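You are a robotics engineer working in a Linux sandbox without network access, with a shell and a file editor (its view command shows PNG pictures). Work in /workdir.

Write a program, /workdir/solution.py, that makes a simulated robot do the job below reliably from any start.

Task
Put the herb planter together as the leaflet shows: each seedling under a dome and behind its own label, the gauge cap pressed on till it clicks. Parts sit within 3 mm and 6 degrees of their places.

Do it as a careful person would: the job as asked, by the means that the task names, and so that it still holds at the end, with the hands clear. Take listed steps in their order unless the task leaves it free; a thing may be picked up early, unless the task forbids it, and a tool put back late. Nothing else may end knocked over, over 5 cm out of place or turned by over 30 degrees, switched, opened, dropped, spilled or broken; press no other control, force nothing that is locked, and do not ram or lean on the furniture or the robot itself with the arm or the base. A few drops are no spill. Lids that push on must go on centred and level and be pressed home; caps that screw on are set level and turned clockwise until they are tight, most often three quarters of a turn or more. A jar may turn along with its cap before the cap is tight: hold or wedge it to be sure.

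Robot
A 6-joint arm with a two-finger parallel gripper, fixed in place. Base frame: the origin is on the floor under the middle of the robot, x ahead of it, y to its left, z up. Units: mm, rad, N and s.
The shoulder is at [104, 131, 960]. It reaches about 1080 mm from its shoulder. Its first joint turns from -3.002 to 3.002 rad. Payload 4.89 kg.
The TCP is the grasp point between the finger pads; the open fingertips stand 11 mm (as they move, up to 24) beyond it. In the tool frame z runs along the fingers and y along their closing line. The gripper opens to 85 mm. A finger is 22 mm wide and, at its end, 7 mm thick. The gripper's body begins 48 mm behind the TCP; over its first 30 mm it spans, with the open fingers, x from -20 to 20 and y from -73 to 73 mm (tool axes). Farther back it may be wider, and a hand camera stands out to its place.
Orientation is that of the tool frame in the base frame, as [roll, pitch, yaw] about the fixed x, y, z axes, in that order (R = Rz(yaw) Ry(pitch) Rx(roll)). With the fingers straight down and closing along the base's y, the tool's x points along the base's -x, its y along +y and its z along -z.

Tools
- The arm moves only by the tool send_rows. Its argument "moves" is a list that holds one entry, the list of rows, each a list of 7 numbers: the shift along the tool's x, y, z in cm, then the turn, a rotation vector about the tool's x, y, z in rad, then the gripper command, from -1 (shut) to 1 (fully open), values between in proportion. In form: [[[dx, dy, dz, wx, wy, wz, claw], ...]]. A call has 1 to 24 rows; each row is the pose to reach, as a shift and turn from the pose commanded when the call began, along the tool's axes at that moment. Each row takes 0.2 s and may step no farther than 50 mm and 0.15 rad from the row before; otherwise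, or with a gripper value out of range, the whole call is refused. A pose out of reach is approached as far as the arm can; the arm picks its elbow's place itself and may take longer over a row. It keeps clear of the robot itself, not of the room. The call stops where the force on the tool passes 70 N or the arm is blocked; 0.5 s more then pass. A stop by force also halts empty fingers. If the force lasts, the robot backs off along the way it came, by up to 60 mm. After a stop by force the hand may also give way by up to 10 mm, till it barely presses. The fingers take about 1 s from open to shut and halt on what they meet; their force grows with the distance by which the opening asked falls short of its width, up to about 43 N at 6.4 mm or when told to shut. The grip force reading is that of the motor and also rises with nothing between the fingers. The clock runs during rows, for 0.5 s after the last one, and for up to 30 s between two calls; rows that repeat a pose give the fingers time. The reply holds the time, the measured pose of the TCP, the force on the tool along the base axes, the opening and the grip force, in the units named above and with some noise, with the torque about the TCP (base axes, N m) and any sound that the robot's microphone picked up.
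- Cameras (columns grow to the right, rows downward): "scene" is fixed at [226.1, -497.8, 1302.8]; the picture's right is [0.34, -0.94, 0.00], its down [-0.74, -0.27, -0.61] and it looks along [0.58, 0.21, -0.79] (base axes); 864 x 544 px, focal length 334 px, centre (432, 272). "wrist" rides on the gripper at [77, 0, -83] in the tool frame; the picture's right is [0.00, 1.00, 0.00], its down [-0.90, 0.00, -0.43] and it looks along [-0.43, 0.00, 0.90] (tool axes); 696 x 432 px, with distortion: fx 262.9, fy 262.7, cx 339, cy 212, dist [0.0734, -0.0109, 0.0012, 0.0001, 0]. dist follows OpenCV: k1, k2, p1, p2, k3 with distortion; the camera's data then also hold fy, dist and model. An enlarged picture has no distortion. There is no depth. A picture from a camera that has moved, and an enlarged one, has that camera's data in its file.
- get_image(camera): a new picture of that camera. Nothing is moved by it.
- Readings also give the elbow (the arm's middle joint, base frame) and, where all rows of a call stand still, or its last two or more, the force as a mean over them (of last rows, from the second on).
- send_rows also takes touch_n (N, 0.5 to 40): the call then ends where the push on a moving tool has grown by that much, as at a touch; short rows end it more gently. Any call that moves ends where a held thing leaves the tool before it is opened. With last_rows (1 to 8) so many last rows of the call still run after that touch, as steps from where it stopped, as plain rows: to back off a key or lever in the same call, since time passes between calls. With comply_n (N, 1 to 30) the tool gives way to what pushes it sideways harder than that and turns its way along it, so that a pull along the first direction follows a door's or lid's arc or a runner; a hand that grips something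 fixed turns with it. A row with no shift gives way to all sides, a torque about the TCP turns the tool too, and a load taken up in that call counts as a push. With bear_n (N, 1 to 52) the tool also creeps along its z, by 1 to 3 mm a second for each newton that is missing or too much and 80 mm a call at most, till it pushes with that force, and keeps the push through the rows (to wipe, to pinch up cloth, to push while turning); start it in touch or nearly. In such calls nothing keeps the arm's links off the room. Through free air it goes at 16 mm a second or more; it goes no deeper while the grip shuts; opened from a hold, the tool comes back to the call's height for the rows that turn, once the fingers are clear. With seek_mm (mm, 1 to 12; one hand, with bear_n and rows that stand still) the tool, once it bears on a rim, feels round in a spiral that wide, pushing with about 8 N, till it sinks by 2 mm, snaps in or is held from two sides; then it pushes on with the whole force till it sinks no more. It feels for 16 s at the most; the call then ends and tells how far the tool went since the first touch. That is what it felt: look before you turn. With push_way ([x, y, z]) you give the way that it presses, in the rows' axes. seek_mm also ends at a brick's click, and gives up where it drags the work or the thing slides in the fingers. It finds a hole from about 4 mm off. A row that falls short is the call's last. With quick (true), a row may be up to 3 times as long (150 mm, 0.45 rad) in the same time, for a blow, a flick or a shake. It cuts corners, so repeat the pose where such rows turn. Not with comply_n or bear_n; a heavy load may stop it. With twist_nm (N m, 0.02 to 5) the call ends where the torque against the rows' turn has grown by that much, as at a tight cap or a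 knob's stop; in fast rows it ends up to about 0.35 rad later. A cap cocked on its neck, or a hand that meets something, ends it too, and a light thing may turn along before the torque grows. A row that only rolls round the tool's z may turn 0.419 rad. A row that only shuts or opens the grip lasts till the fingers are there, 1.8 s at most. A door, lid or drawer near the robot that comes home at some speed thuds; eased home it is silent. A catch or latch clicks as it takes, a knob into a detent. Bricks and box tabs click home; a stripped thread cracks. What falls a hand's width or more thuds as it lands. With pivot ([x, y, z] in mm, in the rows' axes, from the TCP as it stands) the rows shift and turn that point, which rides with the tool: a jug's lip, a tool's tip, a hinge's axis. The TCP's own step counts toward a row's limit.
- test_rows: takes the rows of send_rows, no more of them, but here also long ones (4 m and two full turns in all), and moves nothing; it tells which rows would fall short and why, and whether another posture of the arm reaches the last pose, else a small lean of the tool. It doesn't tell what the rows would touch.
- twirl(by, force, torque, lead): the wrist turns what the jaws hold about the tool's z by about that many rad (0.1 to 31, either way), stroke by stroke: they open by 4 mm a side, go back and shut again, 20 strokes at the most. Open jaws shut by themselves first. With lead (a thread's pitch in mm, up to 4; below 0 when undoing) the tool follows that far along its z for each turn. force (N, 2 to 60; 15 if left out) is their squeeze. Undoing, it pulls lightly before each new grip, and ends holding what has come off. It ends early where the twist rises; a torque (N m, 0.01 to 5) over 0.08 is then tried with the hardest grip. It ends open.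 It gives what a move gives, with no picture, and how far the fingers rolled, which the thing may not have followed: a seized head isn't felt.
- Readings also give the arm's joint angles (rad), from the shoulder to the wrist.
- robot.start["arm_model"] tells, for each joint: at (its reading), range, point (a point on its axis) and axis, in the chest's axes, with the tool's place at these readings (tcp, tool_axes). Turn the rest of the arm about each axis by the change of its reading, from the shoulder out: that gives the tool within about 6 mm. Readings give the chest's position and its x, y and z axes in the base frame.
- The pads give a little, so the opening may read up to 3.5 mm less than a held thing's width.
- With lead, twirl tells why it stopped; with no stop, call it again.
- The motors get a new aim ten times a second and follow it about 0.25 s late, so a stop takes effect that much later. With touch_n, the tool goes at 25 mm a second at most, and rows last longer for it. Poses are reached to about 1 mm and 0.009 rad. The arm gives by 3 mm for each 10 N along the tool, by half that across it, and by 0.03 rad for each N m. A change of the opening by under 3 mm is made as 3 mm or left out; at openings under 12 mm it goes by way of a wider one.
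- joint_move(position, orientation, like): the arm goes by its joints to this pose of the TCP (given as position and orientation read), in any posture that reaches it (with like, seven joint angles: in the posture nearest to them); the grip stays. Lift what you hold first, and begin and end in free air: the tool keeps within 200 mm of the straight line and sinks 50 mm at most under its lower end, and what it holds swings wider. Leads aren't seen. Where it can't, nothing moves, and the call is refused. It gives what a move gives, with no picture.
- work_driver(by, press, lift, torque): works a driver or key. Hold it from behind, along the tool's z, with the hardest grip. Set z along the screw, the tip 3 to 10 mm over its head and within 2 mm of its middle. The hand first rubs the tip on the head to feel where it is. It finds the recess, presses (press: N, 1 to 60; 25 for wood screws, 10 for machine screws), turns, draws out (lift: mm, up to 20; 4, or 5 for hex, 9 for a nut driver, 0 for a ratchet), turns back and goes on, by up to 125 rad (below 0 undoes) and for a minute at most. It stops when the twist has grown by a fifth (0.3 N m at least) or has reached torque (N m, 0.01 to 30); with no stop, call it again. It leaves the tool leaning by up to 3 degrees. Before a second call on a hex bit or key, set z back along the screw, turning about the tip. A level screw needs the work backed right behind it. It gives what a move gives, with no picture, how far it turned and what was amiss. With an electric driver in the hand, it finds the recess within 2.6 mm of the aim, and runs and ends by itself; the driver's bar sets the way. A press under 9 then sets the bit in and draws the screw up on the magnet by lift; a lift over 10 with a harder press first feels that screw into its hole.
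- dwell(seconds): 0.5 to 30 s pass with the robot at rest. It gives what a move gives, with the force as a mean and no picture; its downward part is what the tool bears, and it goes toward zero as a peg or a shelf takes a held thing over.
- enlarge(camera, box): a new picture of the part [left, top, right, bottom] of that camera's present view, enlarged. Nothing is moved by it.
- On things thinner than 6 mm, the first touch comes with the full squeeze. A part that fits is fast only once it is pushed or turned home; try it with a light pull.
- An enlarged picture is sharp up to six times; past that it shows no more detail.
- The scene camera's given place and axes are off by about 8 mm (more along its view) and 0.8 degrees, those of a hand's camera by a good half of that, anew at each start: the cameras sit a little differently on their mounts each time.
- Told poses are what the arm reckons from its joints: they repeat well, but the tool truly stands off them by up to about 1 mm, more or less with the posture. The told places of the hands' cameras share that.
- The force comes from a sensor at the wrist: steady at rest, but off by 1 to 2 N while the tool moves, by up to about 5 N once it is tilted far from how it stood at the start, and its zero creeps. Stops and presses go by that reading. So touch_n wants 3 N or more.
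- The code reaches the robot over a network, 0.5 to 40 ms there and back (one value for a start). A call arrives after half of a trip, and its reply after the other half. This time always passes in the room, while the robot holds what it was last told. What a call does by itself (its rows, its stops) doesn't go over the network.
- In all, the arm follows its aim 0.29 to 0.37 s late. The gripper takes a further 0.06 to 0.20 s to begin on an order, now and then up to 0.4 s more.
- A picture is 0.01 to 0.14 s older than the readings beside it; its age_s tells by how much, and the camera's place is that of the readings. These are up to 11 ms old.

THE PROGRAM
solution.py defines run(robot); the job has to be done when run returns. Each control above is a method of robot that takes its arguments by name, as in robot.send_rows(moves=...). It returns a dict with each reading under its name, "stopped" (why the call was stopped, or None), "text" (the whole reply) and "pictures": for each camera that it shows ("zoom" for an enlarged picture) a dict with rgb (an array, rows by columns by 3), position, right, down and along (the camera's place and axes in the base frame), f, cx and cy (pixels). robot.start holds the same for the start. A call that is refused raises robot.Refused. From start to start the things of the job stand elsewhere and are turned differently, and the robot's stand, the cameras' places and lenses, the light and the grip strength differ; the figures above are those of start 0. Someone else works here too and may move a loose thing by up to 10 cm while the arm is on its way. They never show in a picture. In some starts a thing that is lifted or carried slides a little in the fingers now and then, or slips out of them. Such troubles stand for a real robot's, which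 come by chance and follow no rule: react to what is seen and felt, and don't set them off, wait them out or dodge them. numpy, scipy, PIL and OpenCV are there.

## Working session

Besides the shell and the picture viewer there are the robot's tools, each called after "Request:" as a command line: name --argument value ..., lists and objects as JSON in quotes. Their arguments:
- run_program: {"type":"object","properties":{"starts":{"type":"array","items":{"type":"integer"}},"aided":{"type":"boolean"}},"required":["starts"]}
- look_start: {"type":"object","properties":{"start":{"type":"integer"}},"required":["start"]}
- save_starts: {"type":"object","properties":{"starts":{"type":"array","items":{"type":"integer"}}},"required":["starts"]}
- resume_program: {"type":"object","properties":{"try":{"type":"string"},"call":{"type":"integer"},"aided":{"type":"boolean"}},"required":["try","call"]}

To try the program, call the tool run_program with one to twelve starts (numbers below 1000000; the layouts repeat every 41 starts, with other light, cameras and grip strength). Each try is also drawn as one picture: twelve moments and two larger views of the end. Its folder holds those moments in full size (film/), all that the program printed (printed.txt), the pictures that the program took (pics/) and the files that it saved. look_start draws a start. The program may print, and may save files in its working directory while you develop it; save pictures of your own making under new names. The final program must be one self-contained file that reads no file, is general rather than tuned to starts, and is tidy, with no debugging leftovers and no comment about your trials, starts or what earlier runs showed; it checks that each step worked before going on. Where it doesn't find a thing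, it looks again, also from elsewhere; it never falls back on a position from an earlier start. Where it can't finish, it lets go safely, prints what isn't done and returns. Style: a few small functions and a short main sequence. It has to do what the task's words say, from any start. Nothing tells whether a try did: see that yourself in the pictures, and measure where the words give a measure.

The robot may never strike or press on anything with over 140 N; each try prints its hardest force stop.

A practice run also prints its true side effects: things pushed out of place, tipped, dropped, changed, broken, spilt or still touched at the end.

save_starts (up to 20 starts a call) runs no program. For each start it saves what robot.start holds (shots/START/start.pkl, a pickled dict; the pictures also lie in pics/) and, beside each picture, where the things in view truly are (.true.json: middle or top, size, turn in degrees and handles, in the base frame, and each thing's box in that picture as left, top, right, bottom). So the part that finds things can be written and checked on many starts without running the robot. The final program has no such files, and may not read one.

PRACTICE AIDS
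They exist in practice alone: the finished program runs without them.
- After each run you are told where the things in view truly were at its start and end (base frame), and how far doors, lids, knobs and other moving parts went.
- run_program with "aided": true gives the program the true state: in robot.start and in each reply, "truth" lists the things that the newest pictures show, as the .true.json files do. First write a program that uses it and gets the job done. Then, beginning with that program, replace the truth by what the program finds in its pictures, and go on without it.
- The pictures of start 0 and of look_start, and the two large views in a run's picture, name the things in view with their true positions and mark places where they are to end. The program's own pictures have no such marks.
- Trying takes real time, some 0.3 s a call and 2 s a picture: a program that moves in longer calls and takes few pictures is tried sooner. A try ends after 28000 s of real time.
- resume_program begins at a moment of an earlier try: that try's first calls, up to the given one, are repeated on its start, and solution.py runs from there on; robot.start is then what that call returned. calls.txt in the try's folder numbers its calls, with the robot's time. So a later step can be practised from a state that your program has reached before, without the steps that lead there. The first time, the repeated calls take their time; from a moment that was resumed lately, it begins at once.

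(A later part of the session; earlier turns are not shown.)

Request:
run_program --starts '[0,2,4,6]' --aided true

```text
start 0: the program ran to its end; ended at 1863 s after 834 calls; force stops 0; side effects: planter herb1 broken; picture: runs/030_start0/film.png
truly, at the start (base frame, mm): planter deck middle [453.0, -204.0, 750.0], turned -134.0 degrees; planter pot middle [706.0, 83.0, 769.0], turned 31.0 degrees; basil seedling middle [802.0, -15.0, 791.0], turned -134.0 degrees; basil label middle [322.0, -583.0, 774.0], turned -147.0 degrees; seedling dome middle [401.0, -404.0, 777.0], turned -148.0 degrees; planter pot middle [605.0, -47.0, 769.0], turned -144.0 degrees; purple basil seedling middle [752.0, -67.0, 791.0], turned -134.0 degrees; purple basil label middle [448.0, -501.0, 774.0], turned -147.0 degrees; seedling dome middle [329.0, -460.0, 777.0], turned -133.0 degrees; planter pot middle [718.0, -345.0, 769.0], turned 99.0 degrees; chive seedling middle [852.0, 37.0, 794.0], turned -134.0 degrees; chive label middle [385.0, -542.0, 774.0], turned -147.0 degrees; seedling dome middle [240.0, -441.0, 777.0], turned -131.0 degrees; gauge tube middle [449.0, -567.0, 794.0], turned -147.0 degrees; gauge float middle [382.0, -611.0, 803.0], turned -147.0 degrees; gauge cap middle [344.0, -347.0, 767.0], turned -137.0 degrees
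truly, at the end (base frame, mm): planter deck middle [598.0, -286.0, 808.0], turned -135.0 degrees; planter pot middle [579.0, -324.0, 786.0], turned -45.0 degrees; basil seedling middle [838.0, 3.0, 760.0], turned 57.0 degrees; basil label middle [322.0, -583.0, 774.0], turned -147.0 degrees; seedling dome middle [401.0, -404.0, 777.0], turned -148.0 degrees; planter pot middle [630.0, -274.0, 786.0], turned 161.0 degrees; purple basil seedling middle [752.0, -67.0, 791.0], turned -134.0 degrees; purple basil label middle [448.0, -501.0, 774.0], turned -147.0 degrees; seedling dome middle [329.0, -460.0, 777.0], turned -133.0 degrees; planter pot middle [680.0, -222.0, 786.0], turned 134.0 degrees; chive seedling middle [852.0, 37.0, 794.0], turned -134.0 degrees; chive label middle [385.0, -542.0, 774.0], turned -147.0 degrees; seedling dome middle [240.0, -441.0, 777.0], turned -131.0 degrees; gauge tube middle [449.0, -567.0, 794.0], turned -147.0 degrees; gauge float middle [382.0, -611.0, 803.0], turned -147.0 degrees; gauge cap middle [344.0, -347.0, 767.0], turned -137.0 degrees
[152] Stopped short, as the basil seedling cannot be seated as it is held.
[233] Stopped short, as the basil seedling was not found.
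[308] Stopped short, as the basil seedling was not found.
[383] Stopped short, as the basil seedling was not found.
[458] Stopped short, as the basil seedling was not found.
[533] Stopped short, as the basil seedling was not found.
[608] Stopped short, as the basil seedling was not found.
[683] Stopped short, as the basil seedling was not found.
[758] Stopped short, as the basil seedling was not found.
[833] Stopped short, as the basil seedling was not found.
[834] Not done: basil seedling, purple basil seedling, chive seedling, gauge tube, gauge float, gauge cap, left dome, middle dome, right dome, basil label, purple basil label, chive label, the cap's click.

start 2: the program ran to its end; ended at 709 s after 435 calls; force stops 0; side effects: none; picture: runs/030_start2/film.png
truly, at the start (base frame, mm): planter deck middle [650.0, -251.0, 750.0], turned -134.0 degrees; planter pot middle [789.0, -86.0, 769.0], turned 168.0 degrees; basil seedling middle [986.0, -186.0, 791.0], turned -143.0 degrees; basil label middle [539.0, -682.0, 774.0], turned -152.0 degrees; seedling dome middle [573.0, -489.0, 777.0], turned -136.0 degrees; planter pot middle [896.0, -30.0, 769.0], turned 40.0 degrees; purple basil seedling middle [929.0, -230.0, 791.0], turned -143.0 degrees; purple basil label middle [671.0, -611.0, 774.0], turned -152.0 degrees; seedling dome middle [473.0, -516.0, 777.0], turned -143.0 degrees; planter pot middle [1017.0, 46.0, 769.0], turned 119.0 degrees; chive seedling middle [1044.0, -143.0, 794.0], turned -143.0 degrees; chive label middle [605.0, -647.0, 774.0], turned -152.0 degrees; seedling dome middle [423.0, -600.0, 777.0], turned 15.0 degrees; gauge tube middle [667.0, -677.0, 794.0], turned -152.0 degrees; gauge float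 middle [596.0, -715.0, 803.0], turned -152.0 degrees; gauge cap middle [454.0, -418.0, 752.0], turned 120.0 degrees
truly, at the end (base frame, mm): planter deck middle [738.0, -356.0, 808.0], turned -135.0 degrees; planter pot middle [821.0, -293.0, 786.0], turned 179.0 degrees; basil seedling middle [821.0, -294.0, 807.0], turned -166.0 degrees; basil label middle [786.0, -256.0, 828.0], turned -134.0 degrees; seedling dome middle [821.0, -294.0, 844.0], turned -121.0 degrees; planter pot middle [770.0, -343.0, 786.0], turned 45.0 degrees; purple basil seedling middle [770.0, -343.0, 807.0], turned -156.0 degrees; purple basil label middle [735.0, -306.0, 828.0], turned -135.0 degrees; seedling dome middle [770.0, -343.0, 844.0], turned -119.0 degrees; planter pot middle [720.0, -393.0, 786.0], turned 102.0 degrees; chive seedling middle [720.0, -393.0, 810.0], turned -166.0 degrees; chive label middle [685.0, -358.0, 828.0], turned -135.0 degrees; seedling dome middle [720.0, -394.0, 844.0], turned 40.0 degrees; gauge tube middle [671.0, -441.0, 790.0], turned -137.0 degrees; gauge float middle [672.0, -442.0, 804.0], turned -137.0 degrees; gauge cap middle [671.0, -441.0, 853.0], turned 180.0 degrees
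[104] Stopped short, as the pot slipped out of the fingers.
[435] The planter is put together.

start 4: the program ran to its end; ended at 583 s after 361 calls; force stops 0; side effects: none; picture: runs/030_start4/film.png
truly, at the start (base frame, mm): planter deck middle [529.0, -287.0, 750.0], turned -139.0 degrees; planter pot middle [1036.0, -342.0, 769.0], turned -106.0 degrees; basil seedling middle [901.0, -206.0, 791.0], turned -136.0 degrees; basil label middle [393.0, -712.0, 774.0], turned -129.0 degrees; seedling dome middle [428.0, -504.0, 777.0], turned -110.0 degrees; planter pot middle [653.0, -117.0, 769.0], turned -12.0 degrees; purple basil seedling middle [850.0, -257.0, 791.0], turned -136.0 degrees; purple basil label middle [487.0, -595.0, 774.0], turned -129.0 degrees; seedling dome middle [360.0, -563.0, 777.0], turned -137.0 degrees; planter pot middle [729.0, -181.0, 769.0], turned -136.0 degrees; chive seedling middle [953.0, -156.0, 794.0], turned -136.0 degrees; chive label middle [440.0, -653.0, 774.0], turned -129.0 degrees; seedling dome middle [261.0, -579.0, 777.0], turned -130.0 degrees; gauge tube middle [509.0, -657.0, 794.0], turned -129.0 degrees; gauge float middle [459.0, -720.0, 803.0], turned -129.0 degrees; gauge cap middle [315.0, -424.0, 767.0], turned -127.0 degrees
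truly, at the end (base frame, mm): planter deck middle [632.0, -392.0, 808.0], turned -135.0 degrees; planter pot middle [615.0, -430.0, 786.0], turned -84.0 degrees; basil seedling middle [715.0, -328.0, 807.0], turned -160.0 degrees; basil label middle [679.0, -292.0, 828.0], turned -135.0 degrees; seedling dome middle [715.0, -329.0, 844.0], turned -74.0 degrees; planter pot middle [664.0, -379.0, 786.0], turned -66.0 degrees; purple basil seedling middle [664.0, -379.0, 807.0], turned -155.0 degrees; purple basil label middle [628.0, -343.0, 828.0], turned -135.0 degrees; seedling dome middle [664.0, -380.0, 844.0], turned -111.0 degrees; planter pot middle [715.0, -328.0, 786.0], turned 162.0 degrees; chive seedling middle [616.0, -430.0, 810.0], turned -162.0 degrees; chive label middle [578.0, -394.0, 828.0], turned -135.0 degrees; seedling dome middle [615.0, -430.0, 844.0], turned -95.0 degrees; gauge tube middle [565.0, -479.0, 790.0], turned -114.0 degrees; gauge float middle [566.0, -479.0, 804.0], turned -114.0 degrees; gauge cap middle [565.0, -479.0, 853.0], turned -81.0 degrees
[361] The planter is put together.

start 6: the program ran to its end; ended at 603 s after 373 calls; force stops 0; side effects: none; picture: runs/030_start6/film.png
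truly, at the start (base frame, mm): planter deck middle [500.0, -240.0, 750.0], turned -130.0 degrees; planter pot middle [813.0, -38.0, 769.0], turned -160.0 degrees; basil seedling middle [852.0, -176.0, 791.0], turned -135.0 degrees; basil label middle [338.0, -686.0, 774.0], turned -135.0 degrees; seedling dome middle [454.0, -487.0, 777.0], turned -130.0 degrees; planter pot middle [679.0, -41.0, 769.0], turned 158.0 degrees; purple basil seedling middle [800.0, -226.0, 791.0], turned -135.0 degrees; purple basil label middle [445.0, -580.0, 774.0], turned -135.0 degrees; seedling dome middle [358.0, -552.0, 777.0], turned -159.0 degrees; planter pot middle [718.0, -134.0, 769.0], turned 155.0 degrees; chive seedling middle [903.0, -125.0, 794.0], turned -135.0 degrees; chive label middle [392.0, -633.0, 774.0], turned -135.0 degrees; seedling dome middle [198.0, -506.0, 777.0], turned -137.0 degrees; gauge tube middle [460.0, -645.0, 794.0], turned -135.0 degrees; gauge float middle [403.0, -701.0, 803.0], turned -135.0 degrees; gauge cap middle [389.0, -439.0, 752.0], turned 171.0 degrees
truly, at the end (base frame, mm): planter deck middle [598.0, -356.0, 808.0], turned -135.0 degrees; planter pot middle [580.0, -394.0, 786.0], turned 125.0 degrees; basil seedling middle [681.0, -294.0, 807.0], turned -152.0 degrees; basil label middle [646.0, -256.0, 828.0], turned -135.0 degrees; seedling dome middle [682.0, -293.0, 844.0], turned -105.0 degrees; planter pot middle [631.0, -342.0, 786.0], turned 92.0 degrees; purple basil seedling middle [630.0, -342.0, 807.0], turned -160.0 degrees; purple basil label middle [595.0, -307.0, 828.0], turned -135.0 degrees; seedling dome middle [630.0, -342.0, 844.0], turned -132.0 degrees; planter pot middle [682.0, -293.0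, 786.0], turned 171.0 degrees; chive seedling middle [579.0, -394.0, 810.0], turned -163.0 degrees; chive label middle [544.0, -357.0, 828.0], turned -135.0 degrees; seedling dome middle [579.0, -394.0, 844.0], turned -92.0 degrees; gauge tube middle [530.0, -442.0, 790.0], turned -108.0 degrees; gauge float middle [530.0, -442.0, 804.0], turned -118.0 degrees; gauge cap middle [530.0, -442.0, 853.0], turned 173.0 degrees
[373] The planter is put together.
```

```bash
cd /workdir; sed -n '20,200p' runs/030_start0/log.txt | grep -v "^  > " | head -70 | cut -c1-190
```

```text
   track deck [ 453.2 -203.8  740. ] -133.57 moved [-0.4 -0.1  0. ] m0.79 #1  ERR [0.2 0.2] 0.0 tilt 0
   track deck [ 453. -204.  740.] -133.53 moved [-0.3 -0.2  0. ] m0.81 #2  ERR [-0.  0.] 0.0 tilt 0
   tilt 0 roll -1.58 w 14.1 f 43.4
  INSERT call 46
      TILTED planter deck [648.0, -335.0, 957.0] 30 -135.0 [921.0, 992.0]
   track trough [ 597.6 -285.5  740. ] -134.86 moved [-0.4  0.2  0. ] m0.75 #3  
   hold foot(tool) [ 0.5 -0.4 -0.4] turn [ 0.2 -0.6 -0.2] m0.72 w 14.1 #4  ERR [-0.2 -0.2] 1.0 tilt 0
      [53] stop: row 10: touch as was asked; the commande [ 574.9 -255.2  838.1] [-0.3, -0.1, -1.1] 14.1
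      [55] stop: row 3: touch as was asked; the commanded [ 575.1 -256.6  830.2] [-0.1, -0.4, -0.4] 14.1
   in at [-0.3 -1.6  0.4] seat [ 597.6 -285.5  798. ] [-0.1, -0.4, -0.4]
   track deck [ 597.9 -286.5  798. ] -134.92 moved [ 0.4 -1.   0. ] m0.76 #5  ERR [-0.1 -0.5] 0.0 tilt 0
PLACE left pot call 58 t 111.5
   track pot [ 718.1 -344.5  740. ]  moved [-0.6  0.2  0. ] m0.78 #6  ERR [0.2 0.5] 0.0 tilt 0
   track pot [ 717.9 -344.4  740. ]  moved [-0.1  0.1  0. ] m0.74 #7  ERR [0.1 0.6] 0.0 tilt 0
   tilt 0 roll 0.04 w 51.9 f 22.2
  INSERT call 66
   hold foot(tool) [-1.2 -0.3  2.3] turn [-0.1 -0.1 -0.2] m0.65 w 51.9 #8  ERR [ 1.4 -0.2] -1.7 tilt 1
   track deck [ 597.9 -286.8  798. ] -134.90 moved [-0.  -0.3  0. ] m0.78 #9  ERR [-0.1 -0.8] 0.0 tilt 0
   in at [ 0.6 -0.2  2.1] seat [ 681.2 -223.   757. ] [0.3, 0.1, 0.8]
   track pot [ 680.5 -222.7  757. ]  moved [-0.7  0.4  0. ] m0.74 #10  ERR [0.6 0.4] 0.0 tilt 0
PLACE middle pot call 77 t 142.3
   track pot [604.9 -46.7 740. ]  moved [-0.3 -0.2  0. ] m0.79 #11  ERR [0.  0.3] 0.0 tilt 0
   track pot [604.8 -46.6 740. ]  moved [-0.   0.1  0. ] m0.72 #12  ERR [-0.   0.4] 0.0 tilt 0
   tilt 0 roll 0.02 w 51.9 f 17.9
  INSERT call 85
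   hold foot(tool) [-0.6  0.6  1.9] turn [-0.1 -0.1  0.2] m0.74 w 51.9 #13  ERR [ 0.5 -0.5] -1.1 tilt 0
   track deck [ 598.1 -286.2  798. ] -134.95 moved [0.2 0.6 0. ] m0.78 #14  ERR [ 0.1 -0.2] 0.0 tilt 0
   in at [ 0.2 -0.6  1.9] seat [ 630.7 -273.4  757. ] [0.1, 0.2, 0.7]
   track pot [ 630.4 -273.2  757. ]  moved [-0.3  0.2  0. ] m0.77 #15  ERR [0.5 0.7] 0.0 tilt 0
PLACE right pot call 96 t 171.3
   track pot [706.1  83.1 740. ]  moved [-0.2 -0.1  0. ] m0.80 #16  ERR [0.2 0.1] 0.0 tilt 0
   track pot [705.7  82.8 740. ]  moved [-0.4 -0.3  0. ] m0.71 #17  ERR [-0.2 -0.2] 0.0 tilt 0
   tilt 0 roll -0.08 w 51.6 f 21.0
  INSERT call 104
   hold foot(tool) [-1.6  0.5  1.2] turn [-0.2 -0.4 -0.2] m0.69 w 51.6 #18  ERR [ 0.8 -1. ] -0.6 tilt 0
   track deck [ 598.1 -286.3  798. ] -134.95 moved [-0.  -0.1  0. ] m0.79 #19  ERR [ 0.1 -0.3] 0.0 tilt 0
   in at [-0.   0.1  2.3] seat [ 579.8 -324.5  757. ] [-0.2, 0.1, 0.7]
   track pot [ 579.8 -323.9  757. ]  moved [-0.   0.6  0. ] m0.78 #20  ERR [ 0.8 -0. ] 0.0 tilt 0
PLACE basil seedling call 115 t 201.8
   track basil seedling [801.6 -14.9 745. ]  moved [-0.6 -0.1  0. ] m0.46 #21  ERR [-0.5  0.1] 0.0 tilt 0
   track basil seedling [801.8 -14.9 745. ]  moved [0.1 0.  0. ] m0.41 #22  ERR [-0.3  0.2] 0.0 tilt 0
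   tilt -5 roll -0.02 w 26.7 f 4.1
  INSERT call 127
   hold foot(tool) [-5.8  0.2 -3.7] turn [-0.2 -3.   0.2] m0.13 w 26.7 #23  ERR [ 3.  -1.4] 5.0 tilt 0
   track pot [ 680.3 -222.3  757. ]  moved [-0.2  0.3  0. ] m0.87 #24  ERR [0.4 0.7] 0.0 tilt 0
      [133] stop: row 7: touch as was asked; the commanded [ 677.1 -220.1  875.9] [0.1, 0.1, 0.1] 26.7
      [136] stop: row 3: touch as was asked; the commanded [ 675.3 -216.8  875.5] [-0.3, 0.0, 0.3] 26.7
      [139] stop: row 4: touch as was asked; the commanded [ 674.  -219.7  875.2] [0.1, 0.3, 0.2] 26.7
      [142] stop: row 4: touch as was asked; the commanded [ 675.7 -223.   874.6] [-0.3, -0.3, 0.1] 26.7
      [145] stop: row 4: touch as was asked; the commanded [ 677.9 -222.7  873.8] [-0.6, -0.4, -0.2] 26.7
      [148] stop: row 4: touch as was asked; the commanded [ 679.8 -221.7  873.2] [-0.2, -0.1, 0.1] 26.7
      [151] stop: row 4: touch as was asked; the commanded [ 679.6 -217.7  873.2] [0.3, 0.1, 0.3] 26.7
   TROUBLE the basil seedling cannot be seated as it is held
Stopped short, as the basil seedling cannot be seated as it is held.
      [157] stop: row 15: touch as was asked; the commande [798.5 -14.1 834.3] [0.1, -0.1, 0.2] 26.7
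survey 154s mount [-0.3 -1.7 -1.9] [-9.7 -3.4  0.7]
PLACE basil seedling call 233 t 404.7
Stopped short, as the basil seedling was not found.
survey 146s mount [-0.3 -1.7 -1.9] [-9.7 -3.4  0.7]
PLACE basil seedling call 308 t 577.3
Stopped short, as the basil seedling was not found.
survey 151s mount [-0.3 -1.7 -1.9] [-9.7 -3.4  0.7]
PLACE basil seedling call 383 t 750.5
Stopped short, as the basil seedling was not found.
survey 172s mount [-0.3 -1.7 -1.9] [-9.7 -3.4  0.7]
PLACE basil seedling call 458 t 928.0
Stopped short, as the basil seedling was not found.
survey 175s mount [-0.3 -1.7 -1.9] [-9.7 -3.4  0.7]
PLACE basil seedling call 533 t 1110.2
Stopped short, as the basil seedling was not found.
```

View /workdir/runs/030_start2/film.png

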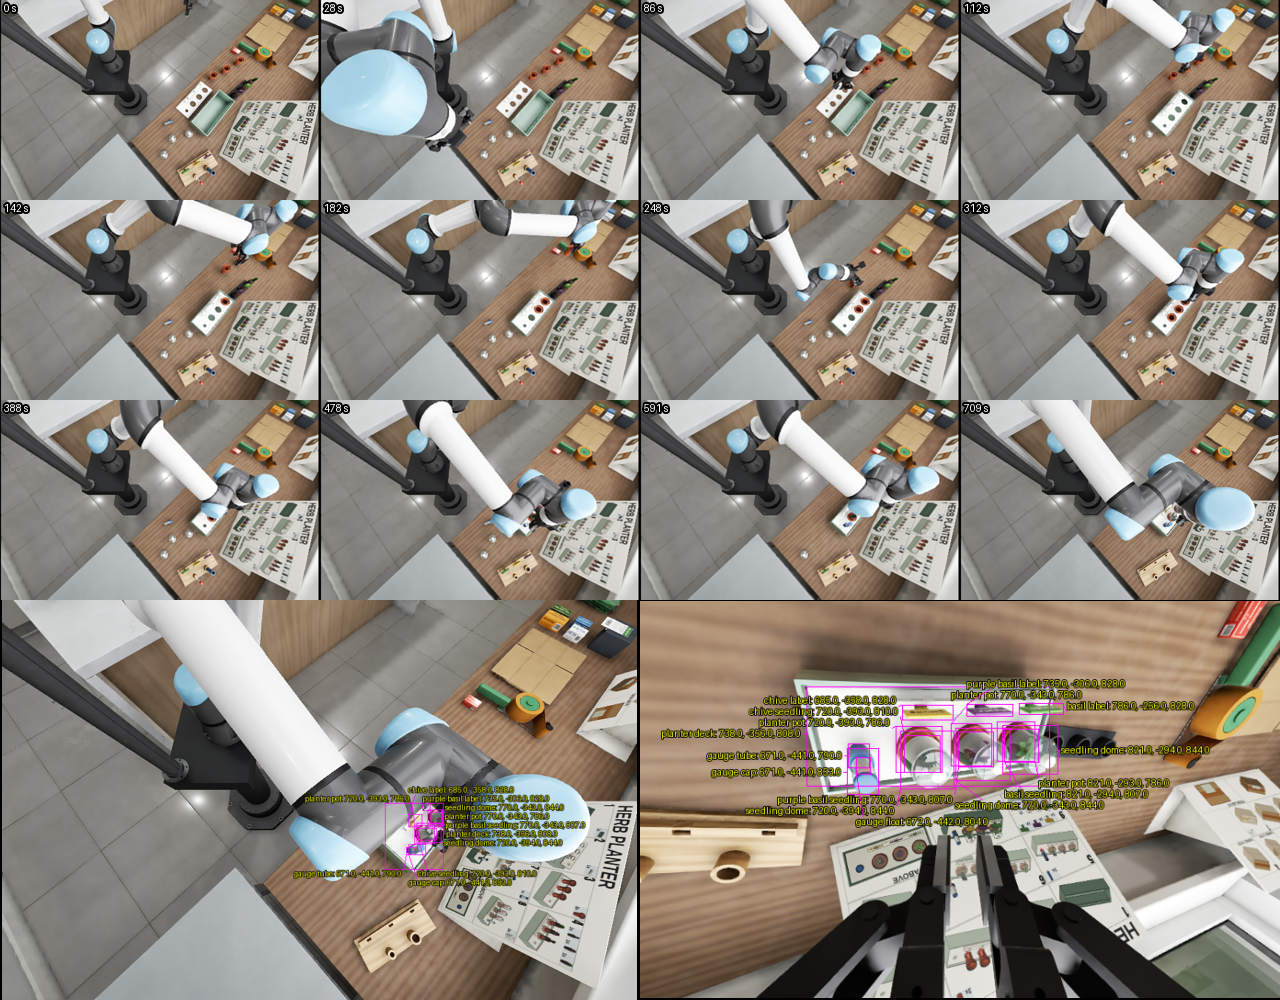

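```bash
cd /workdir && cat sheet.py; ls runs/030_start0/d02*; for s in 2 4 6; do grep -A0 "hold foot" runs/030_start$s/log.txt | cut -c1-150; echo; done; python3 sheet.py tmp/s.png 3 1 runs/030_start0/d023* runs/030_start0/d025* $(ls runs/030_start4/d*held* | sed -n 5,7p) $(ls runs/030_start2/d*held* | sed -n 5p)
```

```text
import sys,cv2,numpy as np
def sheet(files,out,cols=2,scale=1.0,label=True):
    ims=[]
    for f in files:
        im=cv2.imread(f)
        if scale!=1: im=cv2.resize(im,None,fx=scale,fy=scale,interpolation=cv2.INTER_AREA if scale<1 else cv2.INTER_CUBIC)
        if label: cv2.putText(im,f.split('/')[-1],(5,15),0,0.5,(0,255,255),1)
        ims.append(im)
    h=max(i.shape[0] for i in ims);w=max(i.shape[1] for i in ims)
    rows=(len(ims)+cols-1)//cols
    M=np.zeros((rows*h,cols*w,3),np.uint8)
    for k,i in enumerate(ims):
        M[k//cols*h:k//cols*h+i.shape[0],k%cols*w:k%cols*w+i.shape[1]]=i
    cv2.imwrite(out,M)
if __name__=='__main__':
    sheet(sys.argv[4:],sys.argv[1],int(sys.argv[2]),float(sys.argv[3]))
runs/030_start0/d020_pot.jpg
runs/030_start0/d021_basil_seedling.jpg
runs/030_start0/d022_basil_seedling.jpg
runs/030_start0/d023_held.jpg
runs/030_start0/d024_pot.jpg
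   hold foot(tool) [-0.3  0.6  0.1] turn [ 0.3 -0.2 -0.1] m0.78 w 13.9 #4  ERR [0.4 0.4] -0.2 tilt 0
--
   hold foot(tool) [-0.6  0.7  0.9] turn [-0.2 -0.  -0.1] m0.59 w 52.4 #8  ERR [0.1 0.9] -0.9 tilt 1
--
   hold foot(tool) [-1.1  1.2  1.6] turn [-0.5 -0.4 -0.2] m0.56 w 52.4 #13  ERR [0.5 0.5] -0.2 tilt 0
--
   hold foot(tool) [-0.4  1.5  2.4] turn [-0.7  0.2 -0.2] m0.69 w 52.4 #20  ERR [1.7 0.1] -1.3 tilt 1
--
   hold foot(tool) [-6.3  0.5  1.6] turn [-0.9 -4.6 -0.1] m0.08 w 27.9 #25  ERR [ 2.1 -2. ] 0.9 tilt 1
--
   hold foot(tool) [0.5 1.3 0.4] turn [-0.9  1.1 -0.2] m0.16 w 27.9 #27  ERR [ 4.  -1.2] 2.2 tilt 9
--
   hold foot(tool) [-6.3  0.6 -2.3] turn [-0.3 -3.8  0.2] m0.17 w 27.3 #32  ERR [ 2.6 -0.8] 3.7 tilt 1
--
   hold foot(tool) [-4.2  1.1 -1.7] turn [-0.7 -1.1  0.5] m0.25 w 26.7 #37  ERR [ 1.  -1.1] 4.1 tilt 0
--
   hold foot(tool) [-1.3  0.2  0.8] turn [ 0.4 -0.8  0.1] m0.74 w 20.1 #42  ERR [ 0.5 -0.4] -0.4 tilt 0
--
   hold foot(tool) [ 0.5  0.3 -1.7] turn [0.  0.2 0.2] m0.12 w 11.2 #47  ERR [-1.1  0.7] 2.2 tilt 0
--
   hold foot(tool) [ 0.   1.  -4.7] turn [-0.3  2.  -0. ] m0.70 w 20.5 #52  ERR [0.9 0.7] 0.1 tilt 2
--
   hold foot(tool) [-0.7  0.   0.5] turn [ 0.5 -0.1 -0.3] m0.49 w 15.2 #57  ERR [0.2 0.2] -0.4 tilt 1
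--
   hold foot(tool) [0.4 0.9 0.4] turn [ 0.1  0.5 -0.4] m0.52 w 15.2 #62  ERR [-0.2  0.3] -0.7 tilt 0
--
   hold foot(tool) [-0.3 -0.1  0.3] turn [ 0.6 -0.  -0.1] m0.45 w 15.2 #67  ERR [-0.4  0.9] -0.0 tilt 1
--
   hold foot(tool) [ 0.6  0.6 -0.5] turn [-0.7  0.6  1.2] m0.74 w 2.8 #72  ERR [0.5 0.2] 0.2 tilt 0
--
   hold foot(tool) [ 0.7  0.5 -1.4] turn [-0.3  0.6  0.5] m0.64 w 2.8 #77  ERR [-0.2 -0.3] 1.7 tilt 0
--
   hold foot(tool) [ 0.2  0.5 -1.9] turn [-0.3 -0.5  0.5] m0.68 w 2.8 #82  ERR [-0.4  0.2] 1.6 tilt 0

   hold foot(tool) [-0.8  0.6  8.1] turn [-0.4  0.5  0.2] m0.66 w 14.0 #4  ERR [0.7 1.8] -0.0 tilt 1
--
   hold foot(tool) [-1.9  0.8  1.6] turn [-0.1 -0.3 -0.4] m0.73 w 52.4 #8  ERR [ 1.2 -0.4] -1.2 tilt 0
--
   hold foot(tool) [-0.9  1.2  1.4] turn [-0.2 -0.4  0.5] m0.74 w 52.8 #13  ERR [1.4 0.1] -1.3 tilt 0
--
   hold foot(tool) [7.9 0.6 1.7] turn [-0.5  4.  -0.6] m0.46 w 52.0 #18  ERR [-2.2  1.4] 2.1 tilt 3
--
   hold foot(tool) [-0.7  0.3 -0.4] turn [-0.2  0.1 -0. ] m0.26 w 28.0 #23  ERR [0.6 1.3] 1.4 tilt 1
--
   hold foot(tool) [-0.7  0.9  1. ] turn [-0.8 -0.2  0.3] m0.42 w 27.6 #28  ERR [0.1 0.5] 3.0 tilt 0
--
   hold foot(tool) [ 1.7  0.4 -1.9] turn [-0.3  2.6  0.1] m0.27 w 26.8 #33  ERR [-0.2  1. ] 2.6 tilt 0
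--
   hold foot(tool) [-1.   0.7  0.8] turn [ 0.4 -0.6  0. ] m0.77 w 20.0 #38  ERR [1.3 0.4] -1.2 tilt 0
--
   hold foot(tool) [-0.8  0.2 -0.4] turn [ 0.4 -0.5 -0. ] m0.46 w 11.2 #43  ERR [0.6 1. ] 0.2 tilt 0
--
   hold foot(tool) [-0.2  1.1  1.4] turn [ 0.1 -0.1  0.1] m0.54 w 20.8 #48  ERR [1.2 1.4] -1.1 tilt 0
--
   hold foot(tool) [-0.8  1.   1. ] turn [ 0.1 -0.3  0.3] m0.42 w 15.2 #53  ERR [0.7 1.6] -1.0 tilt 0
--
   hold foot(tool) [-0.8  1.4  1.1] turn [-0.4 -0.  -0. ] m0.45 w 15.2 #58  ERR [1.3 1.7] -1.4 tilt 0
--
   hold foot(tool) [-0.2  0.8  0.7] turn [-0.   0.1 -0.5] m0.46 w 15.2 #63  ERR [0.7 1.2] -1.2 tilt 0
--
   hold foot(tool) [-0.9  0.6 -0.5] turn [-0.1 -1.3 -0.6] m0.63 w 2.8 #68  ERR [0.1 0. ] 0.4 tilt 0
--
   hold foot(tool) [ 0.   0.8 -1.5] turn [-0.1 -0.1 -0.7] m0.49 w 2.8 #73  ERR [ 0.  -0.1] 1.7 tilt 0
--
   hold foot(tool) [-0.1  0.8 -1.7] turn [ 0.  -0.1 -0.9] m0.53 w 2.8 #78  ERR [ 0.9 -0.3] 2.0 tilt 0

   hold foot(tool) [0.8 0.5 7.5] turn [0.5 0.2 0.2] m0.74 w 14.0 #4  ERR [ 0.1 -1. ] 2.6 tilt 1
--
   hold foot(tool) [-1.2 -0.3  1.7] turn [-0.2 -0.1 -0.1] m0.70 w 52.4 #8  ERR [ 1.6 -0.8] -0.6 tilt 0
--
   hold foot(tool) [-1.   0.4  1.9] turn [ 0.  -0.  -0.2] m0.73 w 52.4 #13  ERR [ 0.9 -1.5] -0.7 tilt 0
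--
   hold foot(tool) [-1.8 -0.2  1.6] turn [ 0.  -0.2  0.1] m0.73 w 52.4 #18  ERR [-0.  -1.7] -0.5 tilt 0
--
   hold foot(tool) [-2.8  0.2  0.8] turn [-0.1 -0.4  0.1] m0.40 w 28.1 #23  ERR [ 2.8 -1.9] -0.2 tilt 1
--
   hold foot(tool) [-3.  -0.3  1.9] turn [ 0.  -1.  -0.2] m0.37 w 27.6 #28  ERR [ 1.5 -2.2] -2.0 tilt 1
--
   hold foot(tool) [-1.8 -0.1 -0.4] turn [ 0.2 -1.   0. ] m0.33 w 26.9 #33  ERR [ 0.8 -1.5] 1.3 tilt 1
--
   hold foot(tool) [-0.3 -0.6 -0. ] turn [ 0.2 -0.6  0.1] m0.71 w 19.6 #38  ERR [ 1.1 -1.2] -0.6 tilt 0
--
   hold foot(tool) [-0.9 -0.5  0.1] turn [ 0.2 -0.5  0. ] m0.47 w 11.3 #43  ERR [ 0.4 -0.7] -0.6 tilt 1
--
   hold foot(tool) [ 2.4 -0.8 -0.8] turn [ 0.3  3.  -0.2] m0.45 w 20.7 #48  ERR [-1.2 -0.7] 0.1 tilt 1
--
   hold foot(tool) [ 0.3 -0.5 -1.2] turn [0.4 1.5 0.1] m0.26 w 15.2 #53  ERR [ 0.4 -0.7] 1.0 tilt 0
--
   hold foot(tool) [ 0.5 -0.3 -2.5] turn [ 0.3  1.1 -0.2] m0.34 w 15.2 #58  ERR [ 0.3 -0.5] 1.0 tilt 0
--
   hold foot(tool) [ 0.7 -0.2 -1.9] turn [-0.   1.2 -0.1] m0.32 w 15.2 #63  ERR [ 0.7 -1.2] 1.7 tilt 0
--
   hold foot(tool) [-0.   0.   1.7] turn [ 0.9 -0.1  0.3] m0.75 w 2.8 #68  ERR [-0.4 -1.6] -0.8 tilt 0
--
   hold foot(tool) [-2.2  0.4  1.8] turn [ 0.4 -1.6  0.4] m0.72 w 2.8 #73  ERR [-0.9 -2. ] -2.6 tilt 0
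--
   hold foot(tool) [-0.4  1.3 -0.5] turn [-0.6  0.5 -0.1] m0.73 w 2.8 #78  ERR [-0.2 -1.9] -0.2 tilt 0
[ WARN:0@0.031] global loadsave.cpp:275 findDecoder imread_('runs/030_start0/d025*'): can't open/read file: check file path/integrity
Traceback (most recent call last):
  File "/workdir/sheet.py", line 16, in <module>
    sheet(sys.argv[4:],sys.argv[1],int(sys.argv[2]),float(sys.argv[3]))
    ~~~~~^^^^^^^^^^^^^^^^^^^^^^^^^^^^^^^^^^^^^^^^^^^^^^^^^^^^^^^^^^^^^^
  File "/workdir/sheet.py", line 9, in sheet
    h=max(i.shape[0] for i in ims);w=max(i.shape[1] for i in ims)
  File "/workdir/sheet.py", line 9, in <genexpr>
    h=max(i.shape[0] for i in ims);w=max(i.shape[1] for i in ims)
          ^^^^^^^
AttributeError: 'NoneType' object has no attribute 'shape'
```

View /workdir/tmp/s.png

```text
The path /workdir/tmp/s.png does not exist. Please provide a valid path.
```

```bash
cd /workdir && python3 sheet.py tmp/s.png 3 0.9 runs/030_start0/d023* runs/030_start2/d025* runs/030_start2/d027* runs/030_start2/d032* runs/030_start2/d037* runs/030_start4/d023*; grep -n "stop:\|heard\|Stopped\|TILT" runs/030_start[246]/log.txt | cut -c1-170; for s in 2 4 6; do tail -7 runs/030_start$s/log.txt; done
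```

```text
runs/030_start2/log.txt:1:      TILTED gauge cap [454.0, -418.0, 752.0] 94 120.0 [734.0, 770.0]
runs/030_start2/log.txt:25:      TILTED planter deck [787.0, -406.0, 956.0] 30 -135.0 [921.0, 991.0]
runs/030_start2/log.txt:28:      [53] stop: row 14: touch as was asked; the commande [ 715.8 -327.3  830.2] [-0.5, 0.1, 0.0] 13.9
runs/030_start2/log.txt:54:      [104] stop: row 9: the held thing left the tool; the [ 823.9 -231.2  915.9] [-1.2, 0.6, 0.8] 48.4
runs/030_start2/log.txt:55:      [104] heard: thud
runs/030_start2/log.txt:57:Stopped short, as the pot slipped out of the fingers.
runs/030_start2/log.txt:58:      TILTED planter pot [804.0, -140.0, 762.0] 77 -72.0 [723.0, 802.0]
runs/030_start2/log.txt:90:      [167] stop: row 9: touch as was asked; the commanded [ 815.9 -288.   876.7] [-0.5, -0.6, 0.5] 27.9
runs/030_start2/log.txt:91:      [170] stop: row 5: touch as was asked; the commanded [ 814.2 -285.4  877.2] [-0.7, -1.0, 1.6] 27.9
runs/030_start2/log.txt:92:      [173] stop: row 6: touch as was asked; the commanded [ 813.1 -288.1  877. ] [-0.6, 0.0, 1.3] 27.9
runs/030_start2/log.txt:93:      [176] stop: row 6: touch as was asked; the commanded [ 813.9 -289.7  876.6] [-0.2, -0.3, 0.8] 27.9
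runs/030_start2/log.txt:94:      [179] stop: row 6: touch as was asked; the commanded [ 817.  -291.1  875.9] [-0.3, -0.2, 0.6] 27.9
runs/030_start2/log.txt:95:      [182] stop: row 6: touch as was asked; the commanded [ 818.9 -288.7  875.9] [-0.4, 0.3, 1.2] 27.9
runs/030_start2/log.txt:96:      [185] stop: row 6: touch as was asked; the commanded [ 817.8 -286.3  876.3] [-0.5, -0.7, 0.4] 27.9
runs/030_start2/log.txt:99:      [192] stop: row 11: touch as was asked; the commande [ 814.5 -288.3  876.3] [0.0, -0.2, 1.1] 27.9
runs/030_start2/log.txt:100:      [195] stop: row 5: touch as was asked; the commanded [ 810.9 -284.9  877.1] [-0.6, -0.2, 0.7] 27.9
runs/030_start2/log.txt:101:      [198] stop: row 6: touch as was asked; the commanded [ 810.2 -289.   876.8] [-0.3, 0.0, 0.3] 27.9
runs/030_start2/log.txt:102:      [201] stop: row 6: touch as was asked; the commanded [ 812.3 -292.2  876. ] [-0.4, -0.3, 1.3] 27.9
runs/030_start2/log.txt:130:      [268] stop: row 15: touch as was asked; the commande [ 669.8 -440.8  834.9] [0.0, 0.3, 0.5] 20.1
runs/030_start2/log.txt:140:      [287] stop: row 8: touch as was asked; the commanded [ 669.9 -439.6  865.1] [-0.4, 0.4, 0.9] 11.2
runs/030_start2/log.txt:150:      [305] stop: row 20: touch as was asked; the commande [ 659.9 -438.2  868.8] [-1.1, -0.3, 3.0] 20.5
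runs/030_start2/log.txt:153:      [311] stop: row 13: touch as was asked; the commande [ 671.5 -440.6  905.2] [-0.1, 0.4, 1.1] 0.0
runs/030_start2/log.txt:154:      [318] heard: snap
runs/030_start2/log.txt:163:      [334] stop: row 13: touch as was asked; the commande [ 820.5 -293.8  896.2] [0.0, -0.6, 0.5] 15.2
runs/030_start2/log.txt:182:      [370] stop: row 13: touch as was asked; the commande [ 719.  -393.3  896.2] [-0.1, 0.4, 0.4] 15.2
runs/030_start2/log.txt:192:      [388] stop: row 14: touch as was asked; the commande [ 788.4 -252.8  859.2] [0.2, 0.3, 0.5] 2.8
runs/030_start2/log.txt:202:      [407] stop: row 14: touch as was asked; the commande [ 737.4 -304.2  859.4] [-0.3, 0.0, 0.5] 2.8
runs/030_start2/log.txt:212:      [426] stop: row 14: touch as was asked; the commande [ 688.  -354.1  859.5] [-0.1, -0.1, 0.2] 2.8
runs/030_start4/log.txt:24:      TILTED planter deck [684.0, -441.0, 951.0] 29 -134.0 [916.0, 986.0]
runs/030_start4/log.txt:27:      [53] stop: row 14: touch as was asked; the commande [ 609.  -361.9  836.1] [0.8, -0.3, -0.3] 14.0
runs/030_start4/log.txt:100:      [214] stop: row 8: touch as was asked; the commanded [ 566.1 -479.7  865. ] [1.4, -0.6, 1.1] 11.2
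runs/030_start4/log.txt:110:      [231] stop: row 19: touch as was asked; the commande [ 565.3 -478.   878.2] [0.3, 0.0, 1.0] 20.8
runs/030_start4/log.txt:111:      [233] stop: row 4: touch as was asked; the commanded [ 565.7 -478.4  871.6] [0.3, 0.3, 1.0] 20.8
runs/030_start4/log.txt:114:      [239] stop: row 14: touch as was asked; the commande [ 566.1 -477.8  904.8] [0.1, 0.6, 0.7] 0.0
runs/030_start4/log.txt:115:      [245] heard: snap
runs/030_start4/log.txt:124:      [260] stop: row 13: touch as was asked; the commande [ 714.6 -327.1  896.5] [0.5, 0.0, 0.9] 15.2
runs/030_start4/log.txt:152:      [314] stop: row 14: touch as was asked; the commande [ 678.4 -292.5  857.5] [0.1, 0.5, 0.8] 2.8
runs/030_start4/log.txt:162:      [333] stop: row 14: touch as was asked; the commande [ 625.1 -346.   859.4] [1.1, 0.5, 1.5] 2.8
runs/030_start4/log.txt:172:      [352] stop: row 14: touch as was asked; the commande [ 575.6 -397.   859.7] [0.1, -0.2, 1.2] 2.8
runs/030_start6/log.txt:1:      TILTED gauge cap [389.0, -439.0, 752.0] 94 171.0 [734.0, 770.0]
runs/030_start6/log.txt:25:      TILTED planter deck [651.0, -410.0, 950.0] 29 -135.0 [915.0, 985.0]
runs/030_start6/log.txt:28:      [53] stop: row 14: touch as was asked; the commande [ 574.  -327.8  837.1] [-0.3, -0.3, 0.2] 14.0
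runs/030_start6/log.txt:92:      [195] stop: row 15: touch as was asked; the commande [ 532.5 -445.1  833.4] [-0.7, -0.5, 0.6] 19.6
runs/030_start6/log.txt:102:      [214] stop: row 8: touch as was asked; the commanded [ 533.  -445.8  864.6] [-0.5, -0.7, 0.9] 11.3
runs/030_start6/log.txt:112:      [231] stop: row 18: touch as was asked; the commande [ 510.8 -437.5  876.2] [-1.2, 0.1, 1.3] 20.7
runs/030_start6/log.txt:113:      [233] stop: row 4: touch as was asked; the commanded [ 511.1 -438.2  869.9] [-2.2, 0.4, 2.5] 20.7
runs/030_start6/log.txt:116:      [239] stop: row 12: touch as was asked; the commande [ 532.  -444.6  905.4] [-0.4, -0.4, 1.8] 0.0
runs/030_start6/log.txt:117:      [244] heard: snap
runs/030_start6/log.txt:126:      [260] stop: row 13: touch as was asked; the commande [ 680.2 -293.   896.7] [-0.1, -0.6, -0.1] 15.2
runs/030_start6/log.txt:136:      [278] stop: row 9: touch as was asked; the commanded [ 630.1 -343.1  901.9] [-0.7, -0.6, 0.0] 15.2
runs/030_start6/log.txt:137:      [281] stop: row 9: touch as was asked; the commanded [ 628.8 -342.2  895.5] [-0.5, -0.7, 0.8] 15.2
runs/030_start6/log.txt:147:      [299] stop: row 10: touch as was asked; the commande [ 579.8 -395.7  902.3] [-0.4, -0.5, -0.4] 15.2
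runs/030_start6/log.txt:148:      [302] stop: row 4: touch as was asked; the commanded [ 579.5 -392.8  904.1] [-0.1, -0.5, -0.1] 15.2
runs/030_start6/log.txt:149:      [305] stop: row 9: touch as was asked; the commanded [ 578.5 -394.2  896. ] [0.0, -0.6, -0.5] 15.2
runs/030_start6/log.txt:159:      [323] stop: row 8: touch as was asked; the commanded [ 641.2 -260.8  871.5] [-0.6, 0.3, -0.6] 2.8
runs/030_start6/log.txt:178:      [364] stop: row 14: touch as was asked; the commande [ 540.8 -361.1  858.4] [-0.9, -0.1, 0.9] 2.8
    left dome [ 0.8 -0.6 -0.6] [ 0.1 -0.2  0.2] 0.56
    middle dome [ 0.  -0.8 -0.8] [ 0.1 -0.  20. ] 0.57
    right dome [ 0.7 -0.8 -0.7] [-0.1 -0.2 29.6] 0.57
    basil label [-0.5 -0.2 -0.7] [0.  0.3 0.9] 0.63
    purple basil label [-1.8 -0.4 -0.1] [-0.3 -0.5  0.5] 0.64
    chive label [-0.6  0.5 -0.8] [0.1 0.8 0.3] 0.56
The planter is put together.
    left dome [ 0.6  0.2 -0.3] [ 0.1 -0.1 99.9] 0.58
    middle dome [ 0.6 -0.2 -0.4] [-0.4 -0.  79.9] 0.53
    right dome [-0.1 -0.1 -0.2] [-0.2  0.1 10.1] 0.55
    basil label [-1.  -0.2 -0.3] [ 0.1 -0.3 -0. ] 0.60
    purple basil label [-1.1 -0.6 -0.1] [-0.2 -1.6 -0.5] 0.60
    chive label [-0.   0.3 -0.7] [-0.2  0.4 -0.2] 0.59
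The planter is put together.
    left dome [-0.3  0.   0.2] [-0.2 -0.   9.8] 0.55
    middle dome [-0.4 -0.2 -0.1] [-0.1 -0.3 89.2] 0.52
    right dome [-0.4 -0.7 -0.1] [ -0.1  -0.1 119.7] 0.53
    basil label [-0.5 -0.6  0.7] [-0.   0.1  0.3] 0.62
    purple basil label [-1.4  0.4  0.3] [-0.1 -0.5  0.5] 0.58
    chive label [-0.3 -0.5 -0.1] [0.1 1.1 0.3] 0.53
The planter is put together.
```

View /workdir/tmp/s.png

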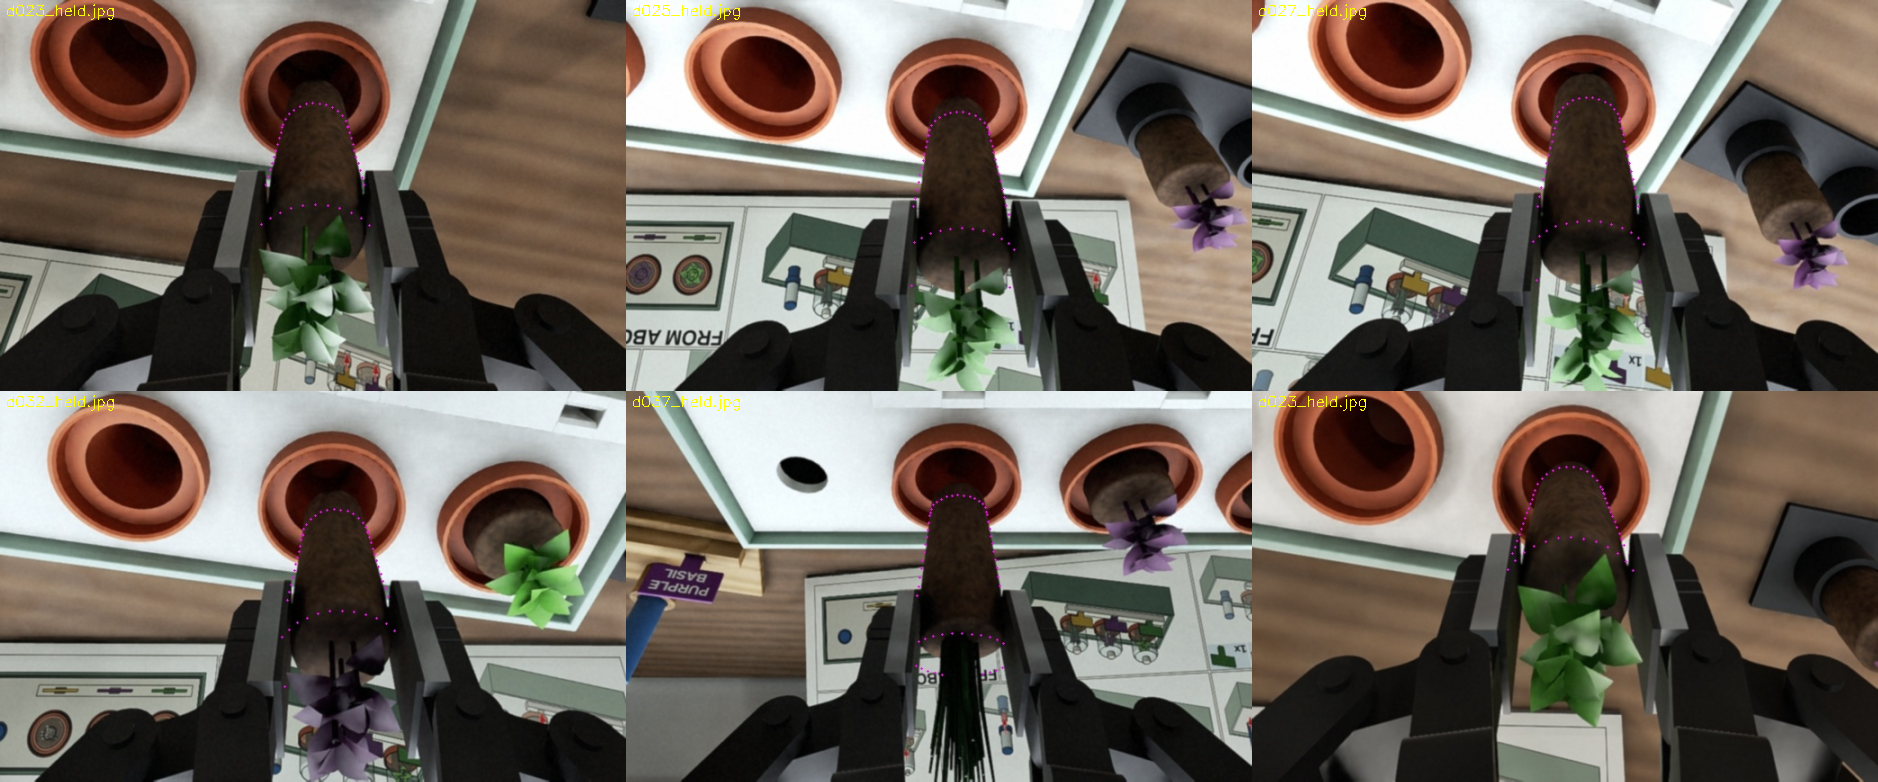

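```bash
cd /workdir && ls runs/030_start0/pics | sed -n '60,75p'; sed -n '125,165p' runs/030_start0/calls.txt | tr '\n' ';'; echo 'def run(robot):
    print(robot.start["position"], robot.start["gripper_width"])' > solution.py
```

```text
085_zoom.png
093_zoom.json
093_zoom.png
095_zoom.json
095_zoom.png
098_zoom.json
098_zoom.png
107_zoom.json
107_zoom.png
108_zoom.json
108_zoom.png
115_zoom.json
115_zoom.png
118_zoom.json
118_zoom.png
120_zoom.json
125 217.2 s send_rows;126 219.0 s send_rows;127 221.2 s send_rows;128 222.6 s send_rows;129 224.6 s send_rows;130 225.6 s send_rows;131 225.6 s enlarge;132 226.8 s send_rows;133 228.8 s send_rows;134 229.8 s send_rows;135 230.8 s send_rows;136 231.9 s send_rows;137 232.9 s send_rows;138 233.9 s send_rows;139 235.2 s send_rows;140 236.2 s send_rows;141 237.2 s send_rows;142 238.5 s send_rows;143 239.5 s send_rows;144 240.5 s send_rows;145 241.8 s send_rows;146 242.8 s send_rows;147 243.9 s send_rows;148 245.3 s send_rows;149 246.3 s send_rows;150 247.3 s send_rows;151 248.7 s send_rows;152 249.7 s send_rows;153 251.2 s send_rows;154 252.3 s send_rows;155 254.3 s send_rows;156 255.5 s send_rows;157 259.1 s send_rows;158 260.3 s send_rows;159 262.3 s send_rows;160 264.3 s send_rows;161 268.9 s send_rows;162 269.0 s enlarge;163 271.2 s send_rows;164 271.2 s enlarge;165 273.5 s send_rows;
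```

Request:
resume_program --try "030_start0" --call 157

```text
start 0: the program ran to its end; ended at 259 s after 0 calls; force stops 0; side effects: planter herb1 broken; planter herb1 is still touched; picture: runs/031_start0/film.png
truly, at the start (base frame, mm): planter deck middle [453.0, -204.0, 750.0], turned -134.0 degrees; planter pot middle [706.0, 83.0, 769.0], turned 31.0 degrees; basil seedling middle [802.0, -15.0, 791.0], turned -134.0 degrees; basil label middle [322.0, -583.0, 774.0], turned -147.0 degrees; seedling dome middle [401.0, -404.0, 777.0], turned -148.0 degrees; planter pot middle [605.0, -47.0, 769.0], turned -144.0 degrees; purple basil seedling middle [752.0, -67.0, 791.0], turned -134.0 degrees; purple basil label middle [448.0, -501.0, 774.0], turned -147.0 degrees; seedling dome middle [329.0, -460.0, 777.0], turned -133.0 degrees; planter pot middle [718.0, -345.0, 769.0], turned 99.0 degrees; chive seedling middle [852.0, 37.0, 794.0], turned -134.0 degrees; chive label middle [385.0, -542.0, 774.0], turned -147.0 degrees; seedling dome middle [240.0, -441.0, 777.0], turned -131.0 degrees; gauge tube middle [449.0, -567.0, 794.0], turned -147.0 degrees; gauge float middle [382.0, -611.0, 803.0], turned -147.0 degrees; gauge cap middle [344.0, -347.0, 767.0], turned -137.0 degrees
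truly, at the end (base frame, mm): planter deck middle [598.0, -286.0, 808.0], turned -135.0 degrees; planter pot middle [579.0, -324.0, 786.0], turned -45.0 degrees; basil seedling middle [797.0, -14.0, 813.0], turned -132.0 degrees; basil label middle [322.0, -583.0, 774.0], turned -147.0 degrees; seedling dome middle [401.0, -404.0, 777.0], turned -148.0 degrees; planter pot middle [630.0, -274.0, 786.0], turned 161.0 degrees; purple basil seedling middle [752.0, -67.0, 791.0], turned -134.0 degrees; purple basil label middle [448.0, -501.0, 774.0], turned -147.0 degrees; seedling dome middle [329.0, -460.0, 777.0], turned -133.0 degrees; planter pot middle [680.0, -222.0, 786.0], turned 134.0 degrees; chive seedling middle [852.0, 37.0, 794.0], turned -134.0 degrees; chive label middle [385.0, -542.0, 774.0], turned -147.0 degrees; seedling dome middle [240.0, -441.0, 777.0], turned -131.0 degrees; gauge tube middle [449.0, -567.0, 794.0], turned -147.0 degrees; gauge float middle [382.0, -611.0, 803.0], turned -147.0 degrees; gauge cap middle [344.0, -347.0, 767.0], turned -137.0 degrees
[798.5, -14.1, 834.0] 26.7
```

Request:
resume_program --try "030_start0" --call 131

```text
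start 0: the program ran to its end; ended at 226 s after 0 calls; force stops 0; side effects: planter herb1 broken; planter herb1 is still touched; picture: runs/032_start0/film.png
truly, at the start (base frame, mm): planter deck middle [453.0, -204.0, 750.0], turned -134.0 degrees; planter pot middle [706.0, 83.0, 769.0], turned 31.0 degrees; basil seedling middle [802.0, -15.0, 791.0], turned -134.0 degrees; basil label middle [322.0, -583.0, 774.0], turned -147.0 degrees; seedling dome middle [401.0, -404.0, 777.0], turned -148.0 degrees; planter pot middle [605.0, -47.0, 769.0], turned -144.0 degrees; purple basil seedling middle [752.0, -67.0, 791.0], turned -134.0 degrees; purple basil label middle [448.0, -501.0, 774.0], turned -147.0 degrees; seedling dome middle [329.0, -460.0, 777.0], turned -133.0 degrees; planter pot middle [718.0, -345.0, 769.0], turned 99.0 degrees; chive seedling middle [852.0, 37.0, 794.0], turned -134.0 degrees; chive label middle [385.0, -542.0, 774.0], turned -147.0 degrees; seedling dome middle [240.0, -441.0, 777.0], turned -131.0 degrees; gauge tube middle [449.0, -567.0, 794.0], turned -147.0 degrees; gauge float middle [382.0, -611.0, 803.0], turned -147.0 degrees; gauge cap middle [344.0, -347.0, 767.0], turned -137.0 degrees
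truly, at the end (base frame, mm): planter deck middle [598.0, -286.0, 808.0], turned -135.0 degrees; planter pot middle [579.0, -324.0, 786.0], turned -45.0 degrees; basil seedling middle [680.0, -223.0, 866.0], turned -158.0 degrees; basil label middle [322.0, -583.0, 774.0], turned -147.0 degrees; seedling dome middle [401.0, -404.0, 777.0], turned -148.0 degrees; planter pot middle [630.0, -274.0, 786.0], turned 161.0 degrees; purple basil seedling middle [752.0, -67.0, 791.0], turned -134.0 degrees; purple basil label middle [448.0, -501.0, 774.0], turned -147.0 degrees; seedling dome middle [329.0, -460.0, 777.0], turned -133.0 degrees; planter pot middle [680.0, -223.0, 786.0], turned 134.0 degrees; chive label middle [385.0, -542.0, 774.0], turned -147.0 degrees; seedling dome middle [240.0, -441.0, 777.0], turned -131.0 degrees; gauge tube middle [449.0, -567.0, 794.0], turned -147.0 degrees; gauge float middle [382.0, -611.0, 803.0], turned -147.0 degrees; gauge cap middle [344.0, -347.0, 767.0], turned -137.0 degrees; planter trough middle [597.0, -286.0, 775.0], turned -135.0 degrees
[678.7, -221.5, 889.8] 26.7
```

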